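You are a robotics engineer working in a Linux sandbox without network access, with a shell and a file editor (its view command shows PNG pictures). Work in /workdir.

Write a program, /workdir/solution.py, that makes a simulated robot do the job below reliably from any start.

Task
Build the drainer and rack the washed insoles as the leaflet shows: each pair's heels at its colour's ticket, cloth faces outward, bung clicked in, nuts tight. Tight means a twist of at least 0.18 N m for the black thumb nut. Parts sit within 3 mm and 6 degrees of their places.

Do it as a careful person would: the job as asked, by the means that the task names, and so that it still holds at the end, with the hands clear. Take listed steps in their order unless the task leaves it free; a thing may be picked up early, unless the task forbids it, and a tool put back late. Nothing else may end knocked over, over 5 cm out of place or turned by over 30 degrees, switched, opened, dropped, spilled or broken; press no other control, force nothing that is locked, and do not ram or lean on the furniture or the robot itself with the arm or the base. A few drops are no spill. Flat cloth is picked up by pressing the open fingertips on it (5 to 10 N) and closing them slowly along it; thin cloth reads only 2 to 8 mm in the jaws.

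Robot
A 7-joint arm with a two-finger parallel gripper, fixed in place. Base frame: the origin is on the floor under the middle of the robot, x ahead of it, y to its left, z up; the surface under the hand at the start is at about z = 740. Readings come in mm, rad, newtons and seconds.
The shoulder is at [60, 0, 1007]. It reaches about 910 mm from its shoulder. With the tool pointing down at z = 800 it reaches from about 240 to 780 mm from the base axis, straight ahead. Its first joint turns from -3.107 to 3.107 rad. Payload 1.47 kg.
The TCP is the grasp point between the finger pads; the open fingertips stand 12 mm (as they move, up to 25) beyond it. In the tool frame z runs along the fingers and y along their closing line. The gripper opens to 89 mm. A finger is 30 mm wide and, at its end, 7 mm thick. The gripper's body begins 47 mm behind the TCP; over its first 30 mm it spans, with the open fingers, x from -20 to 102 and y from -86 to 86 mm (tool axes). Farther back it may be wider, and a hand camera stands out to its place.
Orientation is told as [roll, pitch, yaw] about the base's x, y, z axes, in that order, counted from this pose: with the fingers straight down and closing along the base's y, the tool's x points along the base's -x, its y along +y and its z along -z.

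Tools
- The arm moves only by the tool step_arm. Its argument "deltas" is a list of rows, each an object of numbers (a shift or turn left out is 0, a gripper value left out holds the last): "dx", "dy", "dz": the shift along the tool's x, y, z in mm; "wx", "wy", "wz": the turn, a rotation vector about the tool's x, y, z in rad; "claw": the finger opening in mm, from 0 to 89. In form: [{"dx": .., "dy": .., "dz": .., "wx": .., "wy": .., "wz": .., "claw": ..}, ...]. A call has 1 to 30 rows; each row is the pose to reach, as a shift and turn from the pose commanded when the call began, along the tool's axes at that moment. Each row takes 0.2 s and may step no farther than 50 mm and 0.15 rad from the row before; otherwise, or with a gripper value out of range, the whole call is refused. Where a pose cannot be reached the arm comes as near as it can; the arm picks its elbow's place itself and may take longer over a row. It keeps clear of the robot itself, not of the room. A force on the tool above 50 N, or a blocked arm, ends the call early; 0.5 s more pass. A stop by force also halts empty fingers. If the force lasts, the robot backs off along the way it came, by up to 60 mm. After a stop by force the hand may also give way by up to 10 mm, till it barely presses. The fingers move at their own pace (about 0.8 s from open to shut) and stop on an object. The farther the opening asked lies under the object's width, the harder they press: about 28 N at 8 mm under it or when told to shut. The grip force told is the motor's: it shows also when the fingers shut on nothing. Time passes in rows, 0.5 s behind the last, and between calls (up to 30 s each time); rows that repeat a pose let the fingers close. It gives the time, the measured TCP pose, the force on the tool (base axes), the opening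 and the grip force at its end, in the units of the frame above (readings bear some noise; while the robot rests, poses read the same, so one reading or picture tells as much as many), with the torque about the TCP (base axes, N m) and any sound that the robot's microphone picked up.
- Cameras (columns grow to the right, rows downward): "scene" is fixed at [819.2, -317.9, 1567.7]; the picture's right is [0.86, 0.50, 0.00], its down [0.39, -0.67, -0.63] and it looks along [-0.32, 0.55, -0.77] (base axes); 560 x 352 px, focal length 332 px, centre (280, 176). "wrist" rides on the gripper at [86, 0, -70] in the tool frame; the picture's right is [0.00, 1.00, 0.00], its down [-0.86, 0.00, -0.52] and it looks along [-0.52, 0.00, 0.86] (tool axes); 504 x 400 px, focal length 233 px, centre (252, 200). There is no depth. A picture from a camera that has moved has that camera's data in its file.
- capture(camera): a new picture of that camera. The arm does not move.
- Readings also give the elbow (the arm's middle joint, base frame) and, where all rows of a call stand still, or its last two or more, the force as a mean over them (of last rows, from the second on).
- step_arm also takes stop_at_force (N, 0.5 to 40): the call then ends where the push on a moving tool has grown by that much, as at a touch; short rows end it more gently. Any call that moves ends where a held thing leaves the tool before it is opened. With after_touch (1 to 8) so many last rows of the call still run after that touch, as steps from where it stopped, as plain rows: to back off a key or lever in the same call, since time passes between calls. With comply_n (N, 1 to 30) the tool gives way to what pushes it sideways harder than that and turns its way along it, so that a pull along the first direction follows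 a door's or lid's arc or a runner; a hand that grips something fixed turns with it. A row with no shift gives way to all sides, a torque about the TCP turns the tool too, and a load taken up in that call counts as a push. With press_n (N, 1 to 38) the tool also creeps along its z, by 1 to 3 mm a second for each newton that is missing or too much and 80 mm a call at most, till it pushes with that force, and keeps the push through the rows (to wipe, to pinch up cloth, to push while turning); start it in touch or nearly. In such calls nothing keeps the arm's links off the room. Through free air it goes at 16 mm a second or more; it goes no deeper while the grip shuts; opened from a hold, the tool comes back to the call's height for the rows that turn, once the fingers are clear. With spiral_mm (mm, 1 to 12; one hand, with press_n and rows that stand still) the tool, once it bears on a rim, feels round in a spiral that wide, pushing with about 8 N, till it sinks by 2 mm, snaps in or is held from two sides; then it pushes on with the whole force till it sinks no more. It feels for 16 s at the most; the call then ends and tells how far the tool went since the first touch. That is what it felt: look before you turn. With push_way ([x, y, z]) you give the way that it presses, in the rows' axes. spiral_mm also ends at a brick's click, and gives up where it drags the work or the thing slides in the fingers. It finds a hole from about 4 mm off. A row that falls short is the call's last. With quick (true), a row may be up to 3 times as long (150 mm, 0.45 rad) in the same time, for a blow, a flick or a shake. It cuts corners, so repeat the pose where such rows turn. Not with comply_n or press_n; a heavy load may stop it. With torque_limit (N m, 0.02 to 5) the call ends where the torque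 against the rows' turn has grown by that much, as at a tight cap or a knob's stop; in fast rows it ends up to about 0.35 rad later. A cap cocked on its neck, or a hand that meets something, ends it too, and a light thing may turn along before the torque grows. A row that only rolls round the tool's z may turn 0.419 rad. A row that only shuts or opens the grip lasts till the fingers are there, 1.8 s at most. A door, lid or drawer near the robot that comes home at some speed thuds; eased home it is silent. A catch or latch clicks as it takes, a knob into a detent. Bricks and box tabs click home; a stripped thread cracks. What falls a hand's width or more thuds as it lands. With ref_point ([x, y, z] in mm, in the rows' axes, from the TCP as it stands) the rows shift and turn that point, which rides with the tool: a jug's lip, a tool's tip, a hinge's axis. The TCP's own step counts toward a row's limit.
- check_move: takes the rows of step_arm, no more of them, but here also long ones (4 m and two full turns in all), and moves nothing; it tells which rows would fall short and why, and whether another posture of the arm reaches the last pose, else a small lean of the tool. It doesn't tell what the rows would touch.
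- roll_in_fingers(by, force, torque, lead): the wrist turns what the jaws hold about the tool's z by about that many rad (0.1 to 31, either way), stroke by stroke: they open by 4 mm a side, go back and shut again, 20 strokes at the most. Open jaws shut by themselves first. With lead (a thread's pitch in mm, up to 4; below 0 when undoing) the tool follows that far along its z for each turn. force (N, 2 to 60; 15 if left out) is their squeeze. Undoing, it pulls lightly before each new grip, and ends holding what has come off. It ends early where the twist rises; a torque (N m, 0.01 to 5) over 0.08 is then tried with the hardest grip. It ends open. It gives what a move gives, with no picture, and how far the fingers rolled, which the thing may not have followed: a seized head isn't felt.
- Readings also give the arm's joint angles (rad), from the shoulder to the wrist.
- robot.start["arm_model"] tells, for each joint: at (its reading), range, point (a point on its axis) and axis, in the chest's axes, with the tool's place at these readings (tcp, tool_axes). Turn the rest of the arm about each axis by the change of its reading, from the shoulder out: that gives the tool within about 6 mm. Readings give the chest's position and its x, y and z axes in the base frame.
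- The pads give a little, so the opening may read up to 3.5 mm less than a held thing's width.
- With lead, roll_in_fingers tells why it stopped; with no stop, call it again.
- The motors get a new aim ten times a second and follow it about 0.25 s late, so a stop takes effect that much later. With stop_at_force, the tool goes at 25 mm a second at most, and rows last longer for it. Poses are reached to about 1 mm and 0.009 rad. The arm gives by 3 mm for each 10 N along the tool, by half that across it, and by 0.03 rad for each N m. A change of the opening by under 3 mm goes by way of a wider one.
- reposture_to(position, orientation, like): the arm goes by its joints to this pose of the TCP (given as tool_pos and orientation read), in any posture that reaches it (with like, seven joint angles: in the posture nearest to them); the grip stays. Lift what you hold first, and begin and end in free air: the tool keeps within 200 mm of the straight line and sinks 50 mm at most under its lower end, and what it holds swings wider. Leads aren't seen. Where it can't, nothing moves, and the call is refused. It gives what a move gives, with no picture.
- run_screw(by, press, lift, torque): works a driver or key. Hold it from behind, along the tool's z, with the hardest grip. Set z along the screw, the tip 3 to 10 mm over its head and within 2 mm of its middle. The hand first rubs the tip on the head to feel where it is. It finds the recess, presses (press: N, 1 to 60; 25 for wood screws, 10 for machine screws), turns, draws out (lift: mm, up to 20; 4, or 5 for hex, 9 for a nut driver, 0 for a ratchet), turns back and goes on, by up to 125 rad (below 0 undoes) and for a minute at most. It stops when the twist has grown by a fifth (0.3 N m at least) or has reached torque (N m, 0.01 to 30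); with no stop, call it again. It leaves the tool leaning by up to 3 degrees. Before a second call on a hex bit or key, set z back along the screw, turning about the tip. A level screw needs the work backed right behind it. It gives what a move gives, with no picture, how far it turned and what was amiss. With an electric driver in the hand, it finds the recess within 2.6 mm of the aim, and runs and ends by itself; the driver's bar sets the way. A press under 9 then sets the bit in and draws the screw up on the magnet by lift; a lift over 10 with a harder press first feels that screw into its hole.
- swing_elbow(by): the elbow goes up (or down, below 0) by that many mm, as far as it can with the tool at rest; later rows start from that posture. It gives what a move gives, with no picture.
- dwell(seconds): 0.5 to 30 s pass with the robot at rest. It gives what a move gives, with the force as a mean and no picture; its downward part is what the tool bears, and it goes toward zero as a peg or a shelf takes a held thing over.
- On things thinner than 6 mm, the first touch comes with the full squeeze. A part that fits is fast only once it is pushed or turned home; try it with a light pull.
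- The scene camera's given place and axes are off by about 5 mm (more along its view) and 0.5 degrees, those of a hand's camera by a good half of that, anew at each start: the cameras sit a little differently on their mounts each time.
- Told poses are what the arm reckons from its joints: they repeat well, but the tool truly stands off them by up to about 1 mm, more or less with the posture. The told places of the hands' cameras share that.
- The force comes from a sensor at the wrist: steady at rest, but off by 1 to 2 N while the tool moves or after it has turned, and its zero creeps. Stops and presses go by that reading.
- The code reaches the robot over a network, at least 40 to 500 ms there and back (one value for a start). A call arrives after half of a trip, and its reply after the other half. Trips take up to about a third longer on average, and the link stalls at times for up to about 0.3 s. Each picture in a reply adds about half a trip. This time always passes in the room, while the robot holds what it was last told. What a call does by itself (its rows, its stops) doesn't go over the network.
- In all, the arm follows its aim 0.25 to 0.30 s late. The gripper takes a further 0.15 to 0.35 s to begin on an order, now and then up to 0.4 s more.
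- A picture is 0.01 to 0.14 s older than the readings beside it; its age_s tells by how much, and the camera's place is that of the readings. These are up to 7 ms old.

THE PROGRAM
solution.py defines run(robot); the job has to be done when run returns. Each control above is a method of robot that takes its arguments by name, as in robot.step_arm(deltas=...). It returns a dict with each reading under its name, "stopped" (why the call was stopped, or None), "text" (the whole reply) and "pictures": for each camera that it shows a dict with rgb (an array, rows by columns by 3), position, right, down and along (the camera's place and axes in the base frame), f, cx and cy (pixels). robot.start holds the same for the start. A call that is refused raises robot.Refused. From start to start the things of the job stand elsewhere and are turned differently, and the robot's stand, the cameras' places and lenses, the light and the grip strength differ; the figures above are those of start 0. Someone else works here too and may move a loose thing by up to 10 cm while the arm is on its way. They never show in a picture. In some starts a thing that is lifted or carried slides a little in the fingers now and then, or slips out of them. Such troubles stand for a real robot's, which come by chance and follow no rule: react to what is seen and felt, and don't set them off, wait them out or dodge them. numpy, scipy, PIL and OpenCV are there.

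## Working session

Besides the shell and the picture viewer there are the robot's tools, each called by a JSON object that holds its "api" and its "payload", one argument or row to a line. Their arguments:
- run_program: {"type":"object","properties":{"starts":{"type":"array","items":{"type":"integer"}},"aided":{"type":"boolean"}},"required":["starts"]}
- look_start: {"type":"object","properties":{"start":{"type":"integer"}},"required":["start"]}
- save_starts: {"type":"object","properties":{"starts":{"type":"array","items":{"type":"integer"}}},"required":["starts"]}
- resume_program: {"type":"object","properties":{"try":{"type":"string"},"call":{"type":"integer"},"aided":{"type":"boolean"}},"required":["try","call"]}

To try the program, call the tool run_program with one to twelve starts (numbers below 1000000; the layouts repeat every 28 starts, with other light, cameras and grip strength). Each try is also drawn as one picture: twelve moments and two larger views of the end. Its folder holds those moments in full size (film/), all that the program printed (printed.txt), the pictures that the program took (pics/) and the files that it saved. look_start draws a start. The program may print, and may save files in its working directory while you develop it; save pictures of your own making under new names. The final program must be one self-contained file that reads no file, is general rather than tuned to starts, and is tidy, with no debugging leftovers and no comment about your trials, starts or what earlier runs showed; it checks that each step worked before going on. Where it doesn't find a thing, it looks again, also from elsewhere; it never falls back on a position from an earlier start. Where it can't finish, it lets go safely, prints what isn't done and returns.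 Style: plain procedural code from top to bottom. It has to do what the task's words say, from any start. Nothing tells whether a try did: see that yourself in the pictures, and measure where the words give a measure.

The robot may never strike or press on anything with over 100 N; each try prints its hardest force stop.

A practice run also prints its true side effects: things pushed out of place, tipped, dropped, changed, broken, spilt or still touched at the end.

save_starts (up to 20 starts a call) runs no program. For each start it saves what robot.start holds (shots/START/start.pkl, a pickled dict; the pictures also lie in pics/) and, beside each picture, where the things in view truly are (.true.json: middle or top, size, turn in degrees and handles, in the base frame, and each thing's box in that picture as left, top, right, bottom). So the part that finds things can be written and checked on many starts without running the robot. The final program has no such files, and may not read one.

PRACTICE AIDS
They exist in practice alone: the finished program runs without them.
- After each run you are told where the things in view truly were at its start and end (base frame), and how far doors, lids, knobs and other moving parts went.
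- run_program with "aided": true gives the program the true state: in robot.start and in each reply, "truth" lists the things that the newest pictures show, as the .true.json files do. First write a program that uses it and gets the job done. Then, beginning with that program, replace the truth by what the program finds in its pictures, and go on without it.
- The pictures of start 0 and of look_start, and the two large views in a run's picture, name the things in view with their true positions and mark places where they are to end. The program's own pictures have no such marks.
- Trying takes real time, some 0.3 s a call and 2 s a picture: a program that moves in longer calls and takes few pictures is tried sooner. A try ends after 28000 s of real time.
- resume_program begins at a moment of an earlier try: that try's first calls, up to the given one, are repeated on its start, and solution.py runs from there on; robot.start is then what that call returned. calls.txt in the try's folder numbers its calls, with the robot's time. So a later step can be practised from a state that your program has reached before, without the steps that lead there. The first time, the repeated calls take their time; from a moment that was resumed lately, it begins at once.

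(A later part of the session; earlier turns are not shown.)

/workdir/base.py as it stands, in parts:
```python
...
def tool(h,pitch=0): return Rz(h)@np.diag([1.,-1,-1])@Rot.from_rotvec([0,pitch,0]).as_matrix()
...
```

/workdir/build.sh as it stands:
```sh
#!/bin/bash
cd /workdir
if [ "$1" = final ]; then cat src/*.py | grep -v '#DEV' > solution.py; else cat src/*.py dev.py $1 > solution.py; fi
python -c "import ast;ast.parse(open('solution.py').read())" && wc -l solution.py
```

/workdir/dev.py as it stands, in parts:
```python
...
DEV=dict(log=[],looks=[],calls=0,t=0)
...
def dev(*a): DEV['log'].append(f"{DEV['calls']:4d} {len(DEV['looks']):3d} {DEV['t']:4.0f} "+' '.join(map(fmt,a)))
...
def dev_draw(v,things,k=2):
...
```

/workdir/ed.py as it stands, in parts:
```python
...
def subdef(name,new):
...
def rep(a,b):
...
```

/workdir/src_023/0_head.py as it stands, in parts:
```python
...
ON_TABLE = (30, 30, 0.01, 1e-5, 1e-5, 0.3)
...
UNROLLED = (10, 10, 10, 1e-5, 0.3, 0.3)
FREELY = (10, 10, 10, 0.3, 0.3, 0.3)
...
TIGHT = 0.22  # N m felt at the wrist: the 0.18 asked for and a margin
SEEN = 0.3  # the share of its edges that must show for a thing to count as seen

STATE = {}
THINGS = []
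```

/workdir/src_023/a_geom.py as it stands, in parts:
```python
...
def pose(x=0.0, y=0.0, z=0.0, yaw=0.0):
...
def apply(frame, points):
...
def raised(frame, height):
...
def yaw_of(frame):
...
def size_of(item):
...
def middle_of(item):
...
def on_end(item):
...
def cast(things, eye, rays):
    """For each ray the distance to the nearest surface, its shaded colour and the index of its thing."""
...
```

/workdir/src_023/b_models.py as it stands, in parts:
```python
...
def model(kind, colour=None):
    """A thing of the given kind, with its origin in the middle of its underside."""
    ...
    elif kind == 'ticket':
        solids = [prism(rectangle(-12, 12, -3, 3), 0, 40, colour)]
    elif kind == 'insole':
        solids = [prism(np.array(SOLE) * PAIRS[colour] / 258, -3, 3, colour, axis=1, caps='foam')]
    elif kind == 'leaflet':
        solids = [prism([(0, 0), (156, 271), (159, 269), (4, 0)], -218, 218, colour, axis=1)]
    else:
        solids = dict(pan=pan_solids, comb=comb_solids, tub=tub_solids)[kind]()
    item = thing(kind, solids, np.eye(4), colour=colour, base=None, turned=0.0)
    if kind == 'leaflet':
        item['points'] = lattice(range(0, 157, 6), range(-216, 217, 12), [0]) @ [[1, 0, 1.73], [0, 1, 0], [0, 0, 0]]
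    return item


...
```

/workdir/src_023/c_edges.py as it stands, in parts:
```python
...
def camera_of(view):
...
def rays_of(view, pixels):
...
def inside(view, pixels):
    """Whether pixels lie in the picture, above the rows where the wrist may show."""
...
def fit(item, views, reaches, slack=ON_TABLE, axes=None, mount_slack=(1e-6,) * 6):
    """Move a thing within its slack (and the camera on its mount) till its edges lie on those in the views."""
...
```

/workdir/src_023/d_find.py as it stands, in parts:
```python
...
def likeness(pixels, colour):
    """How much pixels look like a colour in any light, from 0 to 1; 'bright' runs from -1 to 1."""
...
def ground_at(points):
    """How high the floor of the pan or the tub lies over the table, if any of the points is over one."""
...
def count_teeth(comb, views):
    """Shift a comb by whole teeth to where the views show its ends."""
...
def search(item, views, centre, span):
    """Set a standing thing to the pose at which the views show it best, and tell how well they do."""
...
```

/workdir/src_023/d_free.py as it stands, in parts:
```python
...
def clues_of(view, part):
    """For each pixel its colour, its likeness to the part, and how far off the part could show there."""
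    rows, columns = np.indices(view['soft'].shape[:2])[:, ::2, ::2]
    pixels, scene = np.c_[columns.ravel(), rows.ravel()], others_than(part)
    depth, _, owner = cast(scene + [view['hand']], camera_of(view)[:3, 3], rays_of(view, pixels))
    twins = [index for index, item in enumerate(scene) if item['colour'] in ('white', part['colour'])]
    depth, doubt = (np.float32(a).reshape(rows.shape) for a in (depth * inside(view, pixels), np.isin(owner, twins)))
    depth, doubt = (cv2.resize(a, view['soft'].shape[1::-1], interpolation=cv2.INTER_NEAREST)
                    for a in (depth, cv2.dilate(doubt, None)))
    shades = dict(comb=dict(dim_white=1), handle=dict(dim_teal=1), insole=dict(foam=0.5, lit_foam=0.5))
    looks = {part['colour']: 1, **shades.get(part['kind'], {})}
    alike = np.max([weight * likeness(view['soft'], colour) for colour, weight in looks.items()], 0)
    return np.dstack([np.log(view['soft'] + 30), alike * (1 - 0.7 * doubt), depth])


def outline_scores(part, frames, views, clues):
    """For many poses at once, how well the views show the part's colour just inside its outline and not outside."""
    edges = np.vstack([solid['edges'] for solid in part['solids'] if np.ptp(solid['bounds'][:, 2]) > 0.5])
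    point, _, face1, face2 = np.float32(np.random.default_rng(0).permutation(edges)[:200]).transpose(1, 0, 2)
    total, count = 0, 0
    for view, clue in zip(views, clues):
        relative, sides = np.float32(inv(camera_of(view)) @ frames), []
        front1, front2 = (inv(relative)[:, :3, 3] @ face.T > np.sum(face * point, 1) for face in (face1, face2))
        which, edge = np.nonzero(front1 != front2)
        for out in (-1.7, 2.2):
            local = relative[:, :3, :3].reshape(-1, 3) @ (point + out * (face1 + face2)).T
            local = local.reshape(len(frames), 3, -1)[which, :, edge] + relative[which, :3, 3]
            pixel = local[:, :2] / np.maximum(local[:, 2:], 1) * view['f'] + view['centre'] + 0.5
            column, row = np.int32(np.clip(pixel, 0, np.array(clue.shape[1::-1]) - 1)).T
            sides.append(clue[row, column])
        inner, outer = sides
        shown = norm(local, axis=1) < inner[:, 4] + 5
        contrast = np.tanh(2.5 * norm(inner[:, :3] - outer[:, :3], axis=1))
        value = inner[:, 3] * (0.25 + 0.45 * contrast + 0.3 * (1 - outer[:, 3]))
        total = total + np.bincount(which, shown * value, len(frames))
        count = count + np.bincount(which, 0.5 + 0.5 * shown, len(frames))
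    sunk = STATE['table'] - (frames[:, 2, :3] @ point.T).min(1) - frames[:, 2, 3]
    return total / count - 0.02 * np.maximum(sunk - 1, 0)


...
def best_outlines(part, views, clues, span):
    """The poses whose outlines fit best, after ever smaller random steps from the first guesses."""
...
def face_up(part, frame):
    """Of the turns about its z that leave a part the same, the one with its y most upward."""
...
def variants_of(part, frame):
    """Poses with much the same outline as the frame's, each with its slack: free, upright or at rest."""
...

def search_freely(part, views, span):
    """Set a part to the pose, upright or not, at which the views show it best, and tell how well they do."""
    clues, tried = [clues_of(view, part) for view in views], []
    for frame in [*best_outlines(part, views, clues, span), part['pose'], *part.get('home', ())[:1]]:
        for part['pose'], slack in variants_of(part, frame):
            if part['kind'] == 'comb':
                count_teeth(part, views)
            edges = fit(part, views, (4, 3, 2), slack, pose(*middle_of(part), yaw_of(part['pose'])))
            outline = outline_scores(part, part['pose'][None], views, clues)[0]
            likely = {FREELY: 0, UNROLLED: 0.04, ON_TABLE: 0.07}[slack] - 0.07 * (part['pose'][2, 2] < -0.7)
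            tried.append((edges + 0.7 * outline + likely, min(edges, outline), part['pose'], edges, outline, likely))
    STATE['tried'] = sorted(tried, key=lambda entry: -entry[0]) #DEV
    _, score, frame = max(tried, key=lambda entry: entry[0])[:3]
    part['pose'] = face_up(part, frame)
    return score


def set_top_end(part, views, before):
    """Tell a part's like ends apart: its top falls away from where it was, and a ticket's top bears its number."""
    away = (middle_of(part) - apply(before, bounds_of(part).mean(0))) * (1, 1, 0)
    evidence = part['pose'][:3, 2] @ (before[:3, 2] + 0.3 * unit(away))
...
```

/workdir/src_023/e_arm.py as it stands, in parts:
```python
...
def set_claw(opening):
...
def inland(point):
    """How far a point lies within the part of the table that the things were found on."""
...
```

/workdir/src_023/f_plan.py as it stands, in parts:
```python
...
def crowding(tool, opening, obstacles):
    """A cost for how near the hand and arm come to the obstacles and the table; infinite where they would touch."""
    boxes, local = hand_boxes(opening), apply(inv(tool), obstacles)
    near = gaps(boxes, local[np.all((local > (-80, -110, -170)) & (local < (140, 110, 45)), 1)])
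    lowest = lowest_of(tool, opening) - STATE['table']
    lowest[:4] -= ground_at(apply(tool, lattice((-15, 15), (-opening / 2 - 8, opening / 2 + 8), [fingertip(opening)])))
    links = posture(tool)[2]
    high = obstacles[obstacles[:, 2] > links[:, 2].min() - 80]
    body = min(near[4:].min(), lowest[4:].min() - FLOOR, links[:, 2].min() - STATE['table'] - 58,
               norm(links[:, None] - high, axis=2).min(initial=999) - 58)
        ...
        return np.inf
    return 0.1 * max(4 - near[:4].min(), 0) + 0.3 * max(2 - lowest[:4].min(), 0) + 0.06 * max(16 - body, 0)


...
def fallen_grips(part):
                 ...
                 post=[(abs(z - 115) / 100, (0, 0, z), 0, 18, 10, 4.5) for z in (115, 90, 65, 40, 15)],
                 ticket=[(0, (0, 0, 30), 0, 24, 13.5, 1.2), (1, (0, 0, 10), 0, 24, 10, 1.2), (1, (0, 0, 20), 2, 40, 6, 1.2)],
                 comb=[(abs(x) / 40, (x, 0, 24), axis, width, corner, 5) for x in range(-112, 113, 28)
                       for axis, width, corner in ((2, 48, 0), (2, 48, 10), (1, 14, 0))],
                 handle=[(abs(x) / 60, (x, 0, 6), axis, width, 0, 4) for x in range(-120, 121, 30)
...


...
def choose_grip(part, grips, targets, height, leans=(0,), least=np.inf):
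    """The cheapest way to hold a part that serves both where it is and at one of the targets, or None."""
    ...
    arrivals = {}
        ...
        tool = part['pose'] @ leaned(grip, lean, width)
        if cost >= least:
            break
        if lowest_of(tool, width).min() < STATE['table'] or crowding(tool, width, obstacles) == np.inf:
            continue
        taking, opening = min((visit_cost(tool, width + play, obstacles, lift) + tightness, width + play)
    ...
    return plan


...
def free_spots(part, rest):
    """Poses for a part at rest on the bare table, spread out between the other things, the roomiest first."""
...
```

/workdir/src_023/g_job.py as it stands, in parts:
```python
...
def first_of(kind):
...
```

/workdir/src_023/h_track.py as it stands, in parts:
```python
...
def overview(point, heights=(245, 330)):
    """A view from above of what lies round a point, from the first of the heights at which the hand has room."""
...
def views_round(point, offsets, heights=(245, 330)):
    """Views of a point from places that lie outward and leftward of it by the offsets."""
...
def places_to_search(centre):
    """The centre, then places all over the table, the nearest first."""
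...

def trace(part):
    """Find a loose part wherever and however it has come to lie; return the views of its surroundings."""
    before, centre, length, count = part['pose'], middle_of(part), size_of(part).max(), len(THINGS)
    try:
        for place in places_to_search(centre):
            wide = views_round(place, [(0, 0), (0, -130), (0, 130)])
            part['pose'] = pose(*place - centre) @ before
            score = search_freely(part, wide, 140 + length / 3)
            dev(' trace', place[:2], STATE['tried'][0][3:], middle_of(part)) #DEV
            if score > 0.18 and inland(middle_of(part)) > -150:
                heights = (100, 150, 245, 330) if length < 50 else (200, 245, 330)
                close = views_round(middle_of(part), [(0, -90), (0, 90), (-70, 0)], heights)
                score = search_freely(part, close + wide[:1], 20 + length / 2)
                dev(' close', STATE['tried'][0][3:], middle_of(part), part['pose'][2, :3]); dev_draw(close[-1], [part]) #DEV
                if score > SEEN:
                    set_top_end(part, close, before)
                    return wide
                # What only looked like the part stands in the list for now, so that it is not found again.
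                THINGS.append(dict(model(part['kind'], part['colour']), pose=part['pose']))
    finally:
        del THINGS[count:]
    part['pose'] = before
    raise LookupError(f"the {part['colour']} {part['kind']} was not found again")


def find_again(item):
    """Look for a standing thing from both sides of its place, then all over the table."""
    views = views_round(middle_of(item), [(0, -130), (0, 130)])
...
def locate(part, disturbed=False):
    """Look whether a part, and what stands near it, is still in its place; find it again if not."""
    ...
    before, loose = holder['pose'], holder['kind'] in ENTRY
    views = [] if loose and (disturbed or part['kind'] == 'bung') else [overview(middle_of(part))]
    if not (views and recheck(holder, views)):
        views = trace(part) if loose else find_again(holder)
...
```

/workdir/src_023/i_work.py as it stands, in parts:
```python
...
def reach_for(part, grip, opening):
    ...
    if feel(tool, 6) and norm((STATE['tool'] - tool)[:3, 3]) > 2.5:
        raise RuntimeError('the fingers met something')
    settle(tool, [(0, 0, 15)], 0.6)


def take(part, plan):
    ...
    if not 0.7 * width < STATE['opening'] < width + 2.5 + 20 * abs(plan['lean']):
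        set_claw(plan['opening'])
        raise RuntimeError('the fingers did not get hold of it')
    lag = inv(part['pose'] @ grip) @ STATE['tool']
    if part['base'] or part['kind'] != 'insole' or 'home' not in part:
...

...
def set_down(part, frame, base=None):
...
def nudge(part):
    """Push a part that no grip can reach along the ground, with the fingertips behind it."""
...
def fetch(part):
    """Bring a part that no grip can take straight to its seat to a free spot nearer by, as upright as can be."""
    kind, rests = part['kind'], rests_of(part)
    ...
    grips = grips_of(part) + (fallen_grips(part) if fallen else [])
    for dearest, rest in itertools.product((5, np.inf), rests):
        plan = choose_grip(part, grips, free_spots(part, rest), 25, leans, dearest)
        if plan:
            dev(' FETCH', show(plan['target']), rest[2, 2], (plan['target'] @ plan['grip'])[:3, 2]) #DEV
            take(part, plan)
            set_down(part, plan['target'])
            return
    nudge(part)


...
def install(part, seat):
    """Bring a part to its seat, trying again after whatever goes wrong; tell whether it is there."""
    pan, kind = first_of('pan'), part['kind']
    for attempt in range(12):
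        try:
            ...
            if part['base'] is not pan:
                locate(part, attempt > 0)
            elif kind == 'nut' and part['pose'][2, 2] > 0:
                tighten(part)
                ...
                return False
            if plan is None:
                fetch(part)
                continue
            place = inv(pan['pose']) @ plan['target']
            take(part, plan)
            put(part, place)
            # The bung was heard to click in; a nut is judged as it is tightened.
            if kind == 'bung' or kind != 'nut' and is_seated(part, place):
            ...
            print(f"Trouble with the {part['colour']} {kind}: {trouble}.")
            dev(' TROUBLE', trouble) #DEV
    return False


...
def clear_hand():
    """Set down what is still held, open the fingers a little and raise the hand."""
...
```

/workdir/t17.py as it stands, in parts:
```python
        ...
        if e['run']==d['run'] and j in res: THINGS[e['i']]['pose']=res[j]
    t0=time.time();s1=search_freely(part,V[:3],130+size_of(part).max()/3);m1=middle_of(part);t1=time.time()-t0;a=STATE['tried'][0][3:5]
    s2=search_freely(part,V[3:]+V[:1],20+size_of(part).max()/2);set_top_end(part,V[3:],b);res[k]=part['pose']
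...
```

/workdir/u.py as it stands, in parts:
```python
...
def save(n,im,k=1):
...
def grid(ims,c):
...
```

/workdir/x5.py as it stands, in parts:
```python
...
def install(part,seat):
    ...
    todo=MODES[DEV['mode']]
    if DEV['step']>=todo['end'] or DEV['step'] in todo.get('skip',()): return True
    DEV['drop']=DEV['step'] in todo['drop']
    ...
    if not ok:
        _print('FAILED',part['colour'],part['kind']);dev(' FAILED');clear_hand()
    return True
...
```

```bash
cd /workdir && cat > e1.py <<'E'
from ed import *
rep("""    depth, _, owner = cast(scene + [view['hand']], camera_of(view)[:3, 3], rays_of(view, pixels))
    twins = [index for index, item in enumerate(scene) if item['colour'] in ('white', part['colour'])]
    depth, doubt = (np.float32(a).reshape(rows.shape) for a in (depth * inside(view, pixels), np.isin(owner, twins)))
""","""    depth, known, owner = cast(scene + [view['hand']], camera_of(view)[:3, 3], rays_of(view, pixels))
    doubt = np.isin(owner, [index for index, item in enumerate(scene) if item['colour'] in ('white', part['colour'])])
    doubt |= (likeness(known, part['colour']) > 0.5) & (part['kind'] != 'comb')
    depth, doubt = (np.float32(a).reshape(rows.shape) for a in (depth * inside(view, pixels), doubt))
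""")
rep("""    return total / count - 0.02 * np.maximum(sunk - 1, 0)
""","""    upside_down = (frames[:, 2, 2] < -0.7) * (1.0 if part['kind'] == 'comb' else 0.1)
    return total / count - 0.02 * np.maximum(sunk - 1, 0) - upside_down
""")
subdef('search_freely','''
def search_freely(part, views, span):
    """Set a part to the pose, upright or not, at which the views show it best, and tell how well they do."""
    clues, tried = [clues_of(view, part) for view in views], []
    STATE['tried'] = [] #DEV
    for frame in [*best_outlines(part, views, clues, span), part['pose'], *part.get('home', ())[:1]]:
        for part['pose'], slack in variants_of(part, frame):
            if part['kind'] == 'comb':
                count_teeth(part, views)
            edges = fit(part, views, (4, 3, 2), slack, pose(*middle_of(part), yaw_of(part['pose'])))
            outline = outline_scores(part, part['pose'][None], views, clues)[0]
            tried.append((edges + 0.7 * outline + {FREELY: 0, UNROLLED: 0.04, ON_TABLE: 0.07}[slack], part['pose']))
            STATE['tried'].append((tried[-1][0], 0, 0, edges, outline, tried[-1][0])) #DEV
    STATE['tried'].sort(reverse=True) #DEV
    score, part['pose'] = max(tried, key=lambda entry: entry[0])
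    lowest = min(apply(part['pose'], part['points']), key=lambda point: point[2])
    sunk = STATE['table'] + ground_at(0.8 * lowest + 0.2 * middle_of(part)) - lowest[2]
    part['pose'] = raised(face_up(part, part['pose']), max(sunk, 0))
    return score
''')
subdef('trace','''
def trace(part):
    """Find a loose part wherever and however it has come to lie; return the views of its surroundings."""
    before, centre, length, count = part['pose'], middle_of(part), size_of(part).max(), len(THINGS)
    heights, best = (100, 150, 245, 330) if length < 50 else (200, 245, 330), (0, before, [], [])
    try:
        for number, place in enumerate(places_to_search(centre)):
            wide = views_round(place, [(0, 0), (0, -130), (0, 130)])
            part['pose'] = pose(*place - centre) @ before
            if search_freely(part, wide, 140 + length / 3) > 0.4 and inland(middle_of(part)) > -150:
                dev(' trace', place[:2], STATE['tried'][0][3:], middle_of(part)) #DEV
                close = views_round(middle_of(part), [(0, -90), (0, 90), (-70, 0)], heights)
                score = search_freely(part, close + wide[:1], 20 + length / 2)
                dev(' close', STATE['tried'][0][3:], middle_of(part), part['pose'][2, :3]); dev_draw(close[-1], [part]) #DEV
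                best = max(best, (score, part['pose'], close, wide), key=lambda entry: entry[0])
                # What looked like the part stands in the list for now, so that it is not found twice.
                THINGS.append(dict(model(part['kind'], part['colour']), pose=part['pose']))
            if best[0] > max(0.8 - 0.07 * number, 0.55):
                _, part['pose'], close, wide = best
                break
        else:
            raise LookupError(f"the {part['colour']} {part['kind']} was not found again")
    finally:
        del THINGS[count:]
    set_top_end(part, close, before)
    return wide
''')
rep("""    views = [] if loose and (disturbed or part['kind'] == 'bung') else [overview(middle_of(part))]
""","""    if on_end(part) and not disturbed:
        return
    views = [] if loose and (disturbed or part['kind'] == 'bung') else [overview(middle_of(part))]
""")
rep("""    return 0.1 * max(4 - near[:4].min(), 0) + 0.3 * max(2 - lowest[:4].min(), 0) + 0.06 * max(16 - body, 0)
""","""    lacking = np.subtract((4, 4, 2, 16), (near[:2].min(), near[:4].min(), lowest[:4].min(), body))
    return np.maximum(lacking, 0) @ (0.4, 0.1, 0.3, 0.06)
""")
rep("""                 ticket=[(0, (0, 0, 30), 0, 24, 13.5, 1.2), (1, (0, 0, 10), 0, 24, 10, 1.2), (1, (0, 0, 20), 2, 40, 6, 1.2)],
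""","""                 ticket=[(0, (0, 0, 30), 0, 24, 13.5, 1.2), (1, (0, 0, 10), 0, 24, 10, 1.2),
                         (1, (0, 0, 20), 2, 40, 6, 1.2), (0, (0, 0, 30), 1, 6, 8, 4), (1, (0, 0, 10), 1, 6, 8, 4)],
""")
rep("""        if cost >= least:
            break
""","""        if cost >= least:
            break
        cost += 2 * sum(norm((tool - miss)[:3, 3]) < 12 and abs(tool[:3, 1] @ miss[:3, 1]) > 0.9 for miss in part['misses'])
""")
rep("base=None, turned=0.0)","base=None, turned=0.0, misses=(), fetched_from=())")
rep("""        raise RuntimeError('the fingers met something')""","""        part['misses'] += (tool,)
        raise RuntimeError('the fingers met something')""")
rep("""        set_claw(plan['opening'])
        raise RuntimeError('the fingers did not get hold of it')""","""        set_claw(plan['opening'])
        part['misses'] += (STATE['aim'],)
        raise RuntimeError('the fingers did not get hold of it')""")
rep("""    for dearest, rest in itertools.product((5, np.inf), rests):
        plan = choose_grip(part, grips, free_spots(part, rest), 25, leans, dearest)
""","""    part['fetched_from'] += (part['pose'],)
    for dearest, rest in itertools.product((5, np.inf), rests):
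        spots = [spot for spot in free_spots(part, rest)
                 if all(norm((spot - old)[2, :3]) > 0.3 or norm((spot - old)[:2, 3]) > 50 for old in part['fetched_from'])]
        plan = choose_grip(part, grips, spots, 25, leans, dearest)
""")
rep("""            set_down(part, plan['target'])
            return
    nudge(part)
""","""            set_down(part, plan['target'])
            return True
    return False
""")
rep('''as upright as can be."""''','''as upright as can be, if it can."""''')
rep("""    pan, kind = first_of('pan'), part['kind']
    for attempt in range(12):""","""    pan, kind, disturbed = first_of('pan'), part['kind'], False
    for _ in range(ATTEMPTS):""")
rep("""                locate(part, attempt > 0)
""","""                locate(part, disturbed)
""")
rep("""            if plan is None:
                fetch(part)
                continue
            place = inv(pan['pose']) @ plan['target']
""","""            if plan is None:
                disturbed = not fetch(part)
                if disturbed:
                    nudge(part)
                continue
            place, disturbed = inv(pan['pose']) @ plan['target'], True
""")
rep("""            dev(' TROUBLE', trouble) #DEV
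""","""            dev(' TROUBLE', trouble) #DEV
            disturbed = True
""")
rep("SEEN = 0.3 ","ATTEMPTS = 12  # at each part\nSEEN = 0.3 ")
E
python e1.py && ./build.sh && export OMP_NUM_THREADS=1 && (timeout 560 python t17.py "range(0,45,2)" > v/t17a.txt 2>&1 & timeout 560 python t17.py "range(1,45,2)" > v/t17b.txt 2>&1; wait; cat v/t17a.txt v/t17b.txt | sort -n | sed 's/  */ /g')
```

```text
1842 solution.py
0 purple insole [0.54 0.41] [0.56 0.43 0.87] 0 | [-0. -0. 1.] 90 90 4s
1 teal handle [0.72 0.57] [0.66 0.54 1.08] 0 | [0. 0. 0.] 0 0 4s
2 black nut [0.61 0.25] [0.76 0.4 1.12] 8 | None 90 None 3s
3 black nut [0.85 0.83] [0.86 0.88 1.55] 0 | None 0 None 3s
4 red bung [0.67 0.65] [0.67 0.69 1.16] 0 | None 23 None 6s
5 white comb [0.49 0.58] [0.47 0.59 0.92] 0 | [-1. 0. -1.] 0 0 7s
6 white comb [0.72 0.71] [0.72 0.76 1.32] 0 | [-1. -0. 0.] 90 90 7s
7 grey ticket [0.29 0.33] [0.35 0.29 0.6 ] 2 | [-10. 97. 27.] 10 90 2s
8 blue ticket [0.53 0.21] [0.45 0.42 0.74] 3 | [-3. -1. -1.] 10 0 1s
9 orange ticket [0.39 0.47] [0.32 0.67 0.79] 12 | [ 1. -1. 0.] 65 66 2s
10 purple ticket [0.46 0.46] [0.46 0.59 0.94] 0 | [ 0. -0. 0.] 90 90 2s
11 red bung [0.74 0.67] [0.74 0.66 1.28] 0 | None 105 None 6s
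12 white comb [0.57 0.49] [0.59 0.51 0.99] 0 | [-0. -0. -0.] 4 4 8s
13 white comb [0.57 0.42] [0.62 0.53 1.03] 0 | [-0. 0. -1.] 0 0 6s
14 grey ticket [0.22 0.4 ] [0.23 0.22 0.46] 36 | [-12. 137. -2.] 0 0 2s
15 blue ticket [0.75 0.33] [0.64 0.44 1.02] 0 | [-0. 0. -0.] 0 0 1s
16 orange ticket [0.76 0.53] [0.68 0.66 1.18] 0 | [-0. -0. 0.] 1 0 2s
17 purple ticket [0.83 0.5 ] [0.82 0.48 1.23] 0 | [-0. 0. -0.] 0 0 2s
18 purple insole [0.62 0.59] [0.64 0.64 1.09] 0 | [1. 0. 0.] 52 51 3s
19 purple insole [0.7 0.46] [0.67 0.5 1.06] 0 | [-0. -0. -1.] 0 0 3s
20 teal handle [0.54 0.57] [0.61 0.56 1.04] 1 | [ 1. 0. -0.] 5 7 4s
21 black nut [0.86 0.82] [0.87 0.82 1.51] 0 | None 0 None 3s
22 black nut [0.89 0.78] [0.88 0.83 1.53] 0 | None 0 None 2s
23 purple insole [0.65 0.53] [0.69 0.5 1.04] 1 | [1. 1. 3.] 15 16 3s
24 teal handle [0.64 0.5 ] [0.56 0.59 0.98] 2 | [-0. 1. -2.] 93 93 4s
25 black nut [0.89 0.84] [0.9 0.84 1.49] 0 | None 44 None 3s
26 black nut [0.85 0.64] [0.84 0.73 1.42] 0 | None 0 None 3s
27 white comb [0.51 0.51] [0.54 0.54 0.99] 0 | [-1. -0. 0.] 0 0 8s
28 white comb [0.75 0.58] [0.73 0.56 1.12] 0 | [-1. 1. -1.] 71 70 8s
29 grey ticket [0.22 0.32] [0.57 0.11 0.65] 29 | [216. 142. 143.] 32 90 2s
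30 grey insole [0.47 0.37] [0.79 0.51 1.19] 6 | [-0. -0. 1.] 0 0 3s
31 black post [0.84 0.79] [0.82 0.83 1.44] 0 | [-1. -0. 1.] 0 0 2s
32 black post [0.82 0.88] [0.71 0.91 1.41] 1 | [-0. 0. 0.] 90 90 2s
33 teal handle [0.66 0.48] [0.68 0.49 1.02] 1 | [-1. -0. -0.] 11 167 4s
34 black nut [0.85 0.73] [0.82 0.79 1.44] 0 | None 0 None 3s
35 black nut [0.83 0.74] [0.85 0.87 1.53] 0 | [-0. -0. 0.] 0 0 3s
36 white comb [0.84 0.71] [0.85 0.71 1.34] 0 | [ 0. 0. -0.] 100 100 8s
37 white comb [0.77 0.67] [0.77 0.7 1.26] 0 | [-0. 1. -0.] 76 75 9s
38 grey ticket [0.72 0.62] [0.74 0.62 1.25] 0 | [0. 1. 0.] 90 90 2s
39 grey insole [0.27 0.26] [0.3 0.26 0.48] 2 | [ 4. 6. -15.] 33 41 4s
40 black post [0.85 0.78] [0.87 0.89 1.57] 0 | [0. 1. 1.] 0 0 2s
41 black post [0.77 0.66] [0.8 0.82 1.42] 0 | [1. 0. 1.] 0 0 2s
42 teal handle [0.79 0.54] [0.79 0.58 1.23] 1 | [1. 0. 1.] 0 0 4s
43 black nut [0.88 0.89] [0.86 0.91 1.57] 0 | None 0 None 3s
44 black nut [0.89 0.93] [0.88 0.93 1.6 ] 0 | None 0 None 2s
```

```bash
cd /workdir && sed -i 's/^MODES=.*/MODES=[dict(drop=range(7,15),skip=(0,3,4,5,6),end=15)]\nATTEMPTS=5/' x5.py && python - <<'E'
s=open('/workdir/x5.py').read()
s=s.replace("if DEV['step']>=todo['end'] or","if DEV.get('fails',0)>=2 or DEV['step']>=todo['end'] or").replace("dev(' FAILED');clear_hand()","dev(' FAILED');clear_hand();DEV['fails']=DEV.get('fails',0)+1")
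open('/workdir/x5.py','w').write(s)
E
./build.sh x5.py
```

```text
1883 solution.py
```

{"api": "run_program", "payload": {
  "starts": [131,132,133,134,135,136],
  "aided": true
}}

```text
start 131: the program ran to its end; ended at 675 s after 458 calls; force stops 0; side effects: none; picture: runs/024_start131/film.png
truly, at the start (base frame, mm): drainer pan middle [509.0, -52.0, 824.0], turned -88.0 degrees; slotted comb middle [505.0, -263.0, 764.0], turned -2.0 degrees; slotted comb middle [513.0, -300.0, 764.0], turned 0.0 degrees; washed grey insole middle [489.0, 248.0, 792.0], turned -92.0 degrees; washed grey insole middle [491.0, 332.0, 792.0], turned -92.0 degrees; grey ticket middle [313.0, -311.0, 764.0], turned -88.0 degrees; washed blue insole middle [488.0, 192.0, 791.0], turned -92.0 degrees; washed blue insole middle [493.0, 388.0, 791.0], turned -92.0 degrees; blue ticket middle [311.0, -223.0, 764.0], turned -88.0 degrees; washed orange insole middle [491.0, 304.0, 789.0], turned -92.0 degrees; washed orange insole middle [488.0, 220.0, 789.0], turned -92.0 degrees; orange ticket middle [314.0, -354.0, 764.0], turned -88.0 degrees; washed purple insole middle [492.0, 360.0, 788.0], turned -92.0 degrees; washed purple insole middle [490.0, 276.0, 788.0], turned -92.0 degrees; purple ticket middle [312.0, -267.0, 764.0], turned -88.0 degrees; carrying handle middle [592.0, -348.0, 746.0], turned -175.0 degrees
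truly, at the end (base frame, mm): drainer pan middle [509.0, -52.0, 824.0], turned -88.0 degrees; slotted comb middle [449.0, -55.0, 772.0], turned -89.0 degrees; slotted comb middle [569.0, -51.0, 772.0], turned -88.0 degrees; washed grey insole middle [564.0, 196.0, 818.0], turned -90.0 degrees; washed grey insole middle [545.0, 134.0, 784.0], turned -89.0 degrees; grey ticket middle [313.0, -311.0, 764.0], turned -88.0 degrees; washed blue insole middle [487.0, 189.0, 791.0], turned -92.0 degrees; washed blue insole middle [493.0, 388.0, 791.0], turned -92.0 degrees; blue ticket middle [311.0, -223.0, 764.0], turned -88.0 degrees; washed orange insole middle [491.0, 304.0, 789.0], turned -92.0 degrees; washed orange insole middle [489.0, 222.0, 789.0], turned -92.0 degrees; orange ticket middle [314.0, -354.0, 764.0], turned -88.0 degrees; washed purple insole middle [492.0, 360.0, 788.0], turned -92.0 degrees; washed purple insole middle [490.0, 276.0, 788.0], turned -92.0 degrees; purple ticket middle [312.0, -267.0, 764.0], turned -88.0 degrees; carrying handle middle [592.0, -348.0, 746.0], turned -175.0 degrees
FAILED grey insole
FAILED grey insole

start 132: the program ran to its end; ended at 522 s after 299 calls; force stops 0; side effects: none; picture: runs/024_start132/film.png
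truly, at the start (base frame, mm): drainer pan middle [331.0, 394.0, 824.0], turned -44.0 degrees; slotted comb middle [511.0, 259.0, 764.0], turned -131.0 degrees; slotted comb middle [490.0, 520.0, 764.0], turned 126.0 degrees; washed grey insole middle [173.0, 656.0, 792.0], turned -28.0 degrees; washed grey insole middle [99.0, 696.0, 792.0], turned -28.0 degrees; grey ticket middle [461.0, 74.0, 764.0], turned -38.0 degrees; washed blue insole middle [223.0, 629.0, 791.0], turned -28.0 degrees; washed blue insole middle [50.0, 723.0, 791.0], turned -28.0 degrees; blue ticket middle [392.0, 128.0, 764.0], turned -38.0 degrees; washed orange insole middle [124.0, 683.0, 789.0], turned -28.0 degrees; washed orange insole middle [198.0, 643.0, 789.0], turned -28.0 degrees; orange ticket middle [496.0, 47.0, 764.0], turned -38.0 degrees; washed purple insole middle [75.0, 709.0, 788.0], turned -28.0 degrees; washed purple insole middle [149.0, 669.0, 788.0], turned -28.0 degrees; purple ticket middle [427.0, 101.0, 764.0], turned -38.0 degrees; carrying handle middle [570.0, 247.0, 746.0], turned 44.0 degrees
truly, at the end (base frame, mm): drainer pan middle [331.0, 394.0, 824.0], turned -44.0 degrees; slotted comb middle [372.0, 437.0, 772.0], turned -44.0 degrees; slotted comb middle [288.0, 351.0, 772.0], turned 136.0 degrees; washed grey insole middle [223.0, 540.0, 782.0], turned -40.0 degrees; washed grey insole middle [187.0, 615.0, 820.0], turned -143.0 degrees; grey ticket middle [461.0, 74.0, 764.0], turned -38.0 degrees; washed blue insole middle [223.0, 629.0, 791.0], turned -28.0 degrees; washed blue insole middle [50.0, 723.0, 791.0], turned -28.0 degrees; blue ticket middle [392.0, 128.0, 764.0], turned -38.0 degrees; washed orange insole middle [124.0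, 683.0, 789.0], turned -28.0 degrees; orange ticket middle [496.0, 47.0, 764.0], turned -38.0 degrees; washed purple insole middle [75.0, 709.0, 788.0], turned -28.0 degrees; washed purple insole middle [149.0, 669.0, 788.0], turned -28.0 degrees; purple ticket middle [427.0, 101.0, 764.0], turned -38.0 degrees; carrying handle middle [570.0, 247.0, 746.0], turned 44.0 degrees; handle post middle [657.0, 181.0, 817.0], turned -31.0 degrees
FAILED grey insole
FAILED grey insole

start 133: the program ran to its end; ended at 792 s after 525 calls; force stops 0; side effects: none; picture: runs/024_start133/film.png
truly, at the start (base frame, mm): drainer pan middle [472.0, -57.0, 824.0], turned -175.0 degrees; slotted comb middle [509.0, -252.0, 764.0], turned 0.0 degrees; slotted comb middle [600.0, -290.0, 764.0], turned 178.0 degrees; washed grey insole middle [501.0, 266.0, 792.0], turned -89.0 degrees; washed grey insole middle [499.0, 350.0, 792.0], turned -89.0 degrees; grey ticket middle [335.0, -368.0, 764.0], turned -76.0 degrees; washed blue insole middle [502.0, 210.0, 791.0], turned -89.0 degrees; washed blue insole middle [497.0, 406.0, 791.0], turned -89.0 degrees; blue ticket middle [315.0, -282.0, 764.0], turned -76.0 degrees; washed orange insole middle [499.0, 322.0, 789.0], turned -89.0 degrees; washed orange insole middle [501.0, 238.0, 789.0], turned -89.0 degrees; orange ticket middle [346.0, -411.0, 764.0], turned -76.0 degrees; washed purple insole middle [498.0, 378.0, 788.0], turned -89.0 degrees; washed purple insole middle [500.0, 294.0, 788.0], turned -89.0 degrees; purple ticket middle [325.0, -325.0, 764.0], turned -76.0 degrees; carrying handle middle [636.0, -373.0, 746.0], turned -2.0 degrees
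truly, at the end (base frame, mm): drainer pan middle [472.0, -57.0, 824.0], turned -175.0 degrees; slotted comb middle [468.0, 4.0, 772.0], turned 5.0 degrees; slotted comb middle [477.0, -116.0, 772.0], turned -176.0 degrees; washed grey insole middle [464.0, 127.0, 774.0], turned -85.0 degrees; washed grey insole middle [546.0, -67.0, 806.0], turned -176.0 degrees; grey ticket middle [335.0, -368.0, 764.0], turned -76.0 degrees; washed blue insole middle [473.0, 37.0, 809.0], turned 164.0 degrees; washed blue insole middle [497.0, 406.0, 791.0], turned -89.0 degrees; blue ticket middle [315.0, -282.0, 764.0], turned -76.0 degrees; washed orange insole middle [499.0, 322.0, 789.0], turned -89.0 degrees; washed orange insole middle [501.0, 238.0, 789.0], turned -89.0 degrees; orange ticket middle [346.0, -411.0, 764.0], turned -76.0 degrees; washed purple insole middle [498.0, 378.0, 788.0], turned -89.0 degrees; washed purple insole middle [500.0, 294.0, 788.0], turned -89.0 degrees; purple ticket middle [325.0, -325.0, 764.0], turned -76.0 degrees; carrying handle middle [636.0, -373.0, 746.0], turned -2.0 degrees
FAILED grey insole
FAILED blue insole

start 134: the program ran to its end; ended at 510 s after 357 calls; force stops 0; side effects: none; picture: runs/024_start134/film.png
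truly, at the start (base frame, mm): drainer pan middle [441.0, 105.0, 824.0], turned -88.0 degrees; slotted comb middle [446.0, -83.0, 764.0], turned -2.0 degrees; slotted comb middle [513.0, -150.0, 764.0], turned 0.0 degrees; washed grey insole middle [478.0, 398.0, 792.0], turned -82.0 degrees; washed grey insole middle [467.0, 481.0, 792.0], turned -82.0 degrees; grey ticket middle [348.0, -249.0, 764.0], turned -90.0 degrees; washed blue insole middle [486.0, 342.0, 791.0], turned -82.0 degrees; washed blue insole middle [460.0, 537.0, 791.0], turned -82.0 degrees; blue ticket middle [347.0, -161.0, 764.0], turned -90.0 degrees; washed orange insole middle [471.0, 453.0, 789.0], turned -82.0 degrees; washed orange insole middle [482.0, 370.0, 789.0], turned -82.0 degrees; orange ticket middle [348.0, -293.0, 764.0], turned -90.0 degrees; washed purple insole middle [464.0, 509.0, 788.0], turned -82.0 degrees; washed purple insole middle [475.0, 426.0, 788.0], turned -82.0 degrees; purple ticket middle [347.0, -205.0, 764.0], turned -90.0 degrees; carrying handle middle [567.0, -196.0, 746.0], turned 2.0 degrees
truly, at the end (base frame, mm): drainer pan middle [441.0, 105.0, 824.0], turned -88.0 degrees; slotted comb middle [500.0, 108.0, 772.0], turned 92.0 degrees; slotted comb middle [380.0, 103.0, 772.0], turned 92.0 degrees; washed grey insole middle [549.0, 288.0, 773.0], turned 98.0 degrees; washed grey insole middle [502.0, 256.0, 778.0], turned 114.0 degrees; grey ticket middle [348.0, -249.0, 764.0], turned -90.0 degrees; washed blue insole middle [486.0, 342.0, 791.0], turned -82.0 degrees; washed blue insole middle [460.0, 537.0, 791.0], turned -82.0 degrees; blue ticket middle [347.0, -161.0, 764.0], turned -90.0 degrees; washed orange insole middle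 [471.0, 453.0, 789.0], turned -82.0 degrees; washed orange insole middle [482.0, 370.0, 789.0], turned -82.0 degrees; orange ticket middle [348.0, -293.0, 764.0], turned -90.0 degrees; washed purple insole middle [464.0, 509.0, 788.0], turned -82.0 degrees; washed purple insole middle [475.0, 426.0, 788.0], turned -82.0 degrees; purple ticket middle [347.0, -205.0, 764.0], turned -90.0 degrees; carrying handle middle [567.0, -196.0, 746.0], turned 2.0 degrees
FAILED grey insole
FAILED grey insole

start 135: the program ran to its end; ended at 662 s after 412 calls; force stops 0; side effects: none; picture: runs/024_start135/film.png
truly, at the start (base frame, mm): drainer pan middle [451.0, 311.0, 824.0], turned -51.0 degrees; slotted comb middle [624.0, 188.0, 764.0], turned 40.0 degrees; slotted comb middle [654.0, 150.0, 764.0], turned 48.0 degrees; washed grey insole middle [219.0, 496.0, 792.0], turned -44.0 degrees; washed grey insole middle [158.0, 554.0, 792.0], turned -44.0 degrees; grey ticket middle [575.0, -41.0, 764.0], turned -43.0 degrees; washed blue insole middle [259.0, 457.0, 791.0], turned -44.0 degrees; washed blue insole middle [118.0, 593.0, 791.0], turned -44.0 degrees; blue ticket middle [511.0, 19.0, 764.0], turned -43.0 degrees; washed orange insole middle [178.0, 535.0, 789.0], turned -44.0 degrees; washed orange insole middle [239.0, 476.0, 789.0], turned -44.0 degrees; orange ticket middle [607.0, -72.0, 764.0], turned -43.0 degrees; washed purple insole middle [138.0, 574.0, 788.0], turned -44.0 degrees; washed purple insole middle [199.0, 515.0, 788.0], turned -44.0 degrees; purple ticket middle [543.0, -11.0, 764.0], turned -43.0 degrees; carrying handle middle [702.0, 133.0, 746.0], turned 44.0 degrees
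truly, at the end (base frame, mm): drainer pan middle [451.0, 311.0, 824.0], turned -51.0 degrees; slotted comb middle [404.0, 273.0, 772.0], turned 129.0 degrees; slotted comb middle [497.0, 348.0, 772.0], turned 129.0 degrees; washed grey insole middle [360.0, 469.0, 771.0], turned 136.0 degrees; washed grey insole middle [420.0, 375.0, 806.0], turned -51.0 degrees; grey ticket middle [575.0, -41.0, 764.0], turned -43.0 degrees; washed blue insole middle [327.0, 422.0, 812.0], turned -45.0 degrees; washed blue insole middle [118.0, 593.0, 791.0], turned -44.0 degrees; blue ticket middle [511.0, 19.0, 764.0], turned -43.0 degrees; washed orange insole middle [178.0, 535.0, 789.0], turned -44.0 degrees; washed orange insole middle [238.0, 477.0, 789.0], turned -44.0 degrees; orange ticket middle [607.0, -72.0, 764.0], turned -43.0 degrees; washed purple insole middle [138.0, 574.0, 788.0], turned -44.0 degrees; washed purple insole middle [199.0, 515.0, 788.0], turned -44.0 degrees; purple ticket middle [543.0, -11.0, 764.0], turned -43.0 degrees; carrying handle middle [702.0, 133.0, 746.0], turned 44.0 degrees
FAILED grey insole
FAILED blue insole

start 136: the program ran to its end; ended at 698 s after 434 calls; force stops 0; side effects: none; picture: runs/024_start136/film.png
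truly, at the start (base frame, mm): drainer pan middle [521.0, 400.0, 824.0], turned 44.0 degrees; slotted comb middle [639.0, 250.0, 764.0], turned 48.0 degrees; slotted comb middle [678.0, 192.0, 764.0], turned 54.0 degrees; washed grey insole middle [243.0, 534.0, 792.0], turned -57.0 degrees; washed grey insole middle [198.0, 605.0, 792.0], turned -57.0 degrees; grey ticket middle [569.0, 25.0, 764.0], turned -47.0 degrees; washed blue insole middle [273.0, 487.0, 791.0], turned -57.0 degrees; washed blue insole middle [168.0, 653.0, 791.0], turned -57.0 degrees; blue ticket middle [508.0, 90.0, 764.0], turned -47.0 degrees; washed orange insole middle [213.0, 582.0, 789.0], turned -57.0 degrees; washed orange insole middle [258.0, 511.0, 789.0], turned -57.0 degrees; orange ticket middle [599.0, -7.0, 764.0], turned -47.0 degrees; washed purple insole middle [183.0, 629.0, 788.0], turned -57.0 degrees; washed purple insole middle [228.0, 558.0, 788.0], turned -57.0 degrees; purple ticket middle [539.0, 57.0, 764.0], turned -47.0 degrees; carrying handle middle [734.0, 159.0, 746.0], turned 48.0 degrees
truly, at the end (base frame, mm): drainer pan middle [521.0, 400.0, 824.0], turned 44.0 degrees; slotted comb middle [564.0, 356.0, 772.0], turned 44.0 degrees; slotted comb middle [479.0, 442.0, 772.0], turned 44.0 degrees; washed grey insole middle [455.0, 568.0, 767.0], turned -168.0 degrees; washed grey insole middle [375.0, 576.0, 807.0], turned 32.0 degrees; grey ticket middle [569.0, 25.0, 764.0], turned -47.0 degrees; washed blue insole middle [272.0, 488.0, 791.0], turned -57.0 degrees; washed blue insole middle [168.0, 653.0, 791.0], turned -57.0 degrees; blue ticket middle [508.0, 90.0, 764.0], turned -47.0 degrees; washed orange insole middle [213.0, 582.0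, 789.0], turned -57.0 degrees; washed orange insole middle [258.0, 511.0, 789.0], turned -58.0 degrees; orange ticket middle [599.0, -7.0, 764.0], turned -47.0 degrees; washed purple insole middle [183.0, 629.0, 788.0], turned -57.0 degrees; washed purple insole middle [228.0, 558.0, 788.0], turned -57.0 degrees; purple ticket middle [539.0, 57.0, 764.0], turned -47.0 degrees; carrying handle middle [734.0, 159.0, 746.0], turned 48.0 degrees
FAILED grey insole
FAILED grey insole
```

```bash
cd /workdir; export OMP_NUM_THREADS=1; for s in 131 132 133 134 135 136; do echo == $s; ./K 024_start$s 'DROP' 420; done; cat > mo.py <<'E'
import sys,re,cv2,numpy as np,glob
from u import save,grid
ims=[]
for d in sorted(glob.glob(f'runs/{sys.argv[1]}*')):
    first=False
    for l in open(d+'/log.txt'):
        if ' DROP' in l: first=True
        if ' STEP' in l: step=l
        if first and ' close ' in l:
            first=False;n=int(l.split()[1])
            if len(sys.argv)>2 and not re.search(sys.argv[2],step): continue
            im=cv2.resize(cv2.imread(f'{d}/o{n:03d}.jpg')[:600,130:880,::-1],(390,312),interpolation=cv2.INTER_AREA);cv2.putText(im,f'{d[-3:]} {n}',(5,15),0,.5,(255,0,0),1);ims.append(im)
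save('a',grid(ims,4))
E
python mo.py 024
```

```text
== 131
132 grey insole; g 5.70; DROP 3 17 [538 218 904]; #51 (0.14 0.27 0.33) [626 -49 768] [0.09 0.88 -0.47]; #60 (0.22 0.18 0.38) [582 -65 794] [-0.04 0 1.]; GAVE UP the grey insole was not found again; FAILED
279 grey insole; g 5.70; DROP 9 20 [533 151 925]; #77 (0.17 0.27 0.40) [577 -6.98 822] [-0.29 0 0.96]; #83 (0.15 0.31 0.37) [593 -63 823] [0.31 0.13 0.94]; #89 (0.17 0.27 0.40) [463 -34 800] [0.07 0 1.]; #95 (0.23 0.27 0.46) [647 -34 796] [-0.06 0 1.]; GAVE UP the grey insole was not found again; FAILED
== 132
127 grey insole; g 5.50; DROP 11 19 [272 556 979]; #48 (0.23 0.25 0.44) [377 447 792] [-0.01 0 1.]; #54 (0.30 0.24 0.47) [323 332 794] [0.03 0.03 1.]; GAVE UP the grey insole was not found again; FAILED
258 grey insole; g 5.50; DROP 8 20 [229 592 904]; #71 (0.63 0.51 0.98) [187 615 821] [0.16 -0.99 -0.05]; ERR [1. 1. 1.] 93 94; FAILED
== 133
164 grey insole; g 5.60; DROP 12 22 [439 110 864]; #49 (0.18 0.23 0.34) [492 44 766] [0.03 0.96 0.28]; GAVE UP the grey insole was not found again; FAILED
296 grey insole; g 5.60; DROP 20 25 [503 1.32 904.]; #81 (0.54 0.41 0.87) [517 -22 825] [0.14 0 0.99]; ERR [0 0 -1.] 7 8; g 5.60; home -1.91; placed 0.62 [0.88 -0.38]
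362 blue insole; g 5.60; DROP 14 22 [418 35 892]; #99 (0.24 0.25 0.41) [468 -198 784] [0.01 -0.22 0.98]; #105 (0.24 0.29 0.44) [632 -56 796] [0.08 0.12 0.99]; #120 (0.11 0.25 0.28) [466 129 778] [0.01 -1. 0.08]; GAVE UP the blue insole was not found again; FAILED
== 134
150 grey insole; g 5.60; DROP 4 19 [525 361 904]; #43 (0.44 0.32 0.66) [550 288 773] [-0.03 0.97 -0.26]; #52 (0.20 0.30 0.45) [515 90 804] [-0.19 0 0.98]; ERR [1. -1. 0] 104 106; FAILED
224 grey insole; g 5.60; DROP 9 20 [494 305 927]; #66 (0.10 0.27 0.29) [550 120 775] [-0.18 0.98 -0.04]; GAVE UP the grey insole was not found again; FAILED
== 135
173 grey insole; g 5.60; DROP 4 17 [279 514 904]; #52 (0.18 0.35 0.46) [398 299 809] [-0.24 0 0.97]; #58 (0.17 0.31 0.42) [479 392 850] [-0.45 0 0.89]; GAVE UP the grey insole was not found again; FAILED
302 grey insole; g 5.60; DROP 4 20 [227 526 899]; #78 (0.67 0.43 0.97) [271 514 822] [-0.05 0.21 0.98]; ERR [-1. -1. 0] 12 12; g 5.60; home 0.43; placed 0.62 [1.03 0.49]
370 blue insole; g 5.60; DROP 2 16 [280 448 883]; #90 (0.37 0.65 0.82) [327 422 810] [-0.01 0.73 0.68]; ERR [0 1. -1.] 47 46; FAILED
== 136
148 grey insole; g 5.60; DROP 4 20 [305 548 899]; #36 (0.11 0.24 0.32) [419 493 796] [0 0 1.]; #45 (0.14 0.19 0.31) [581 333 796] [-0.06 0 1.]; #51 (0.18 0.28 0.42) [369 343 813.] [-0.28 0 0.96]; GAVE UP the grey insole was not found again; FAILED
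283 grey insole; g 5.60; DROP 9 21 [354 552 904]; #77 (0.29 0.33 0.52) [383 568 776] [0.07 0.95 0.31]; #83 (0.18 0.17 0.34) [411 294 797] [0.05 0 1.]; #95 (0.12 0.30 0.33) [587 321 813] [-0.32 0.41 0.85]; #101 (0.16 0.21 0.30) [609 333 796] [0.11 -0.58 0.8]; GAVE UP the grey insole was not found again; FAILED
```

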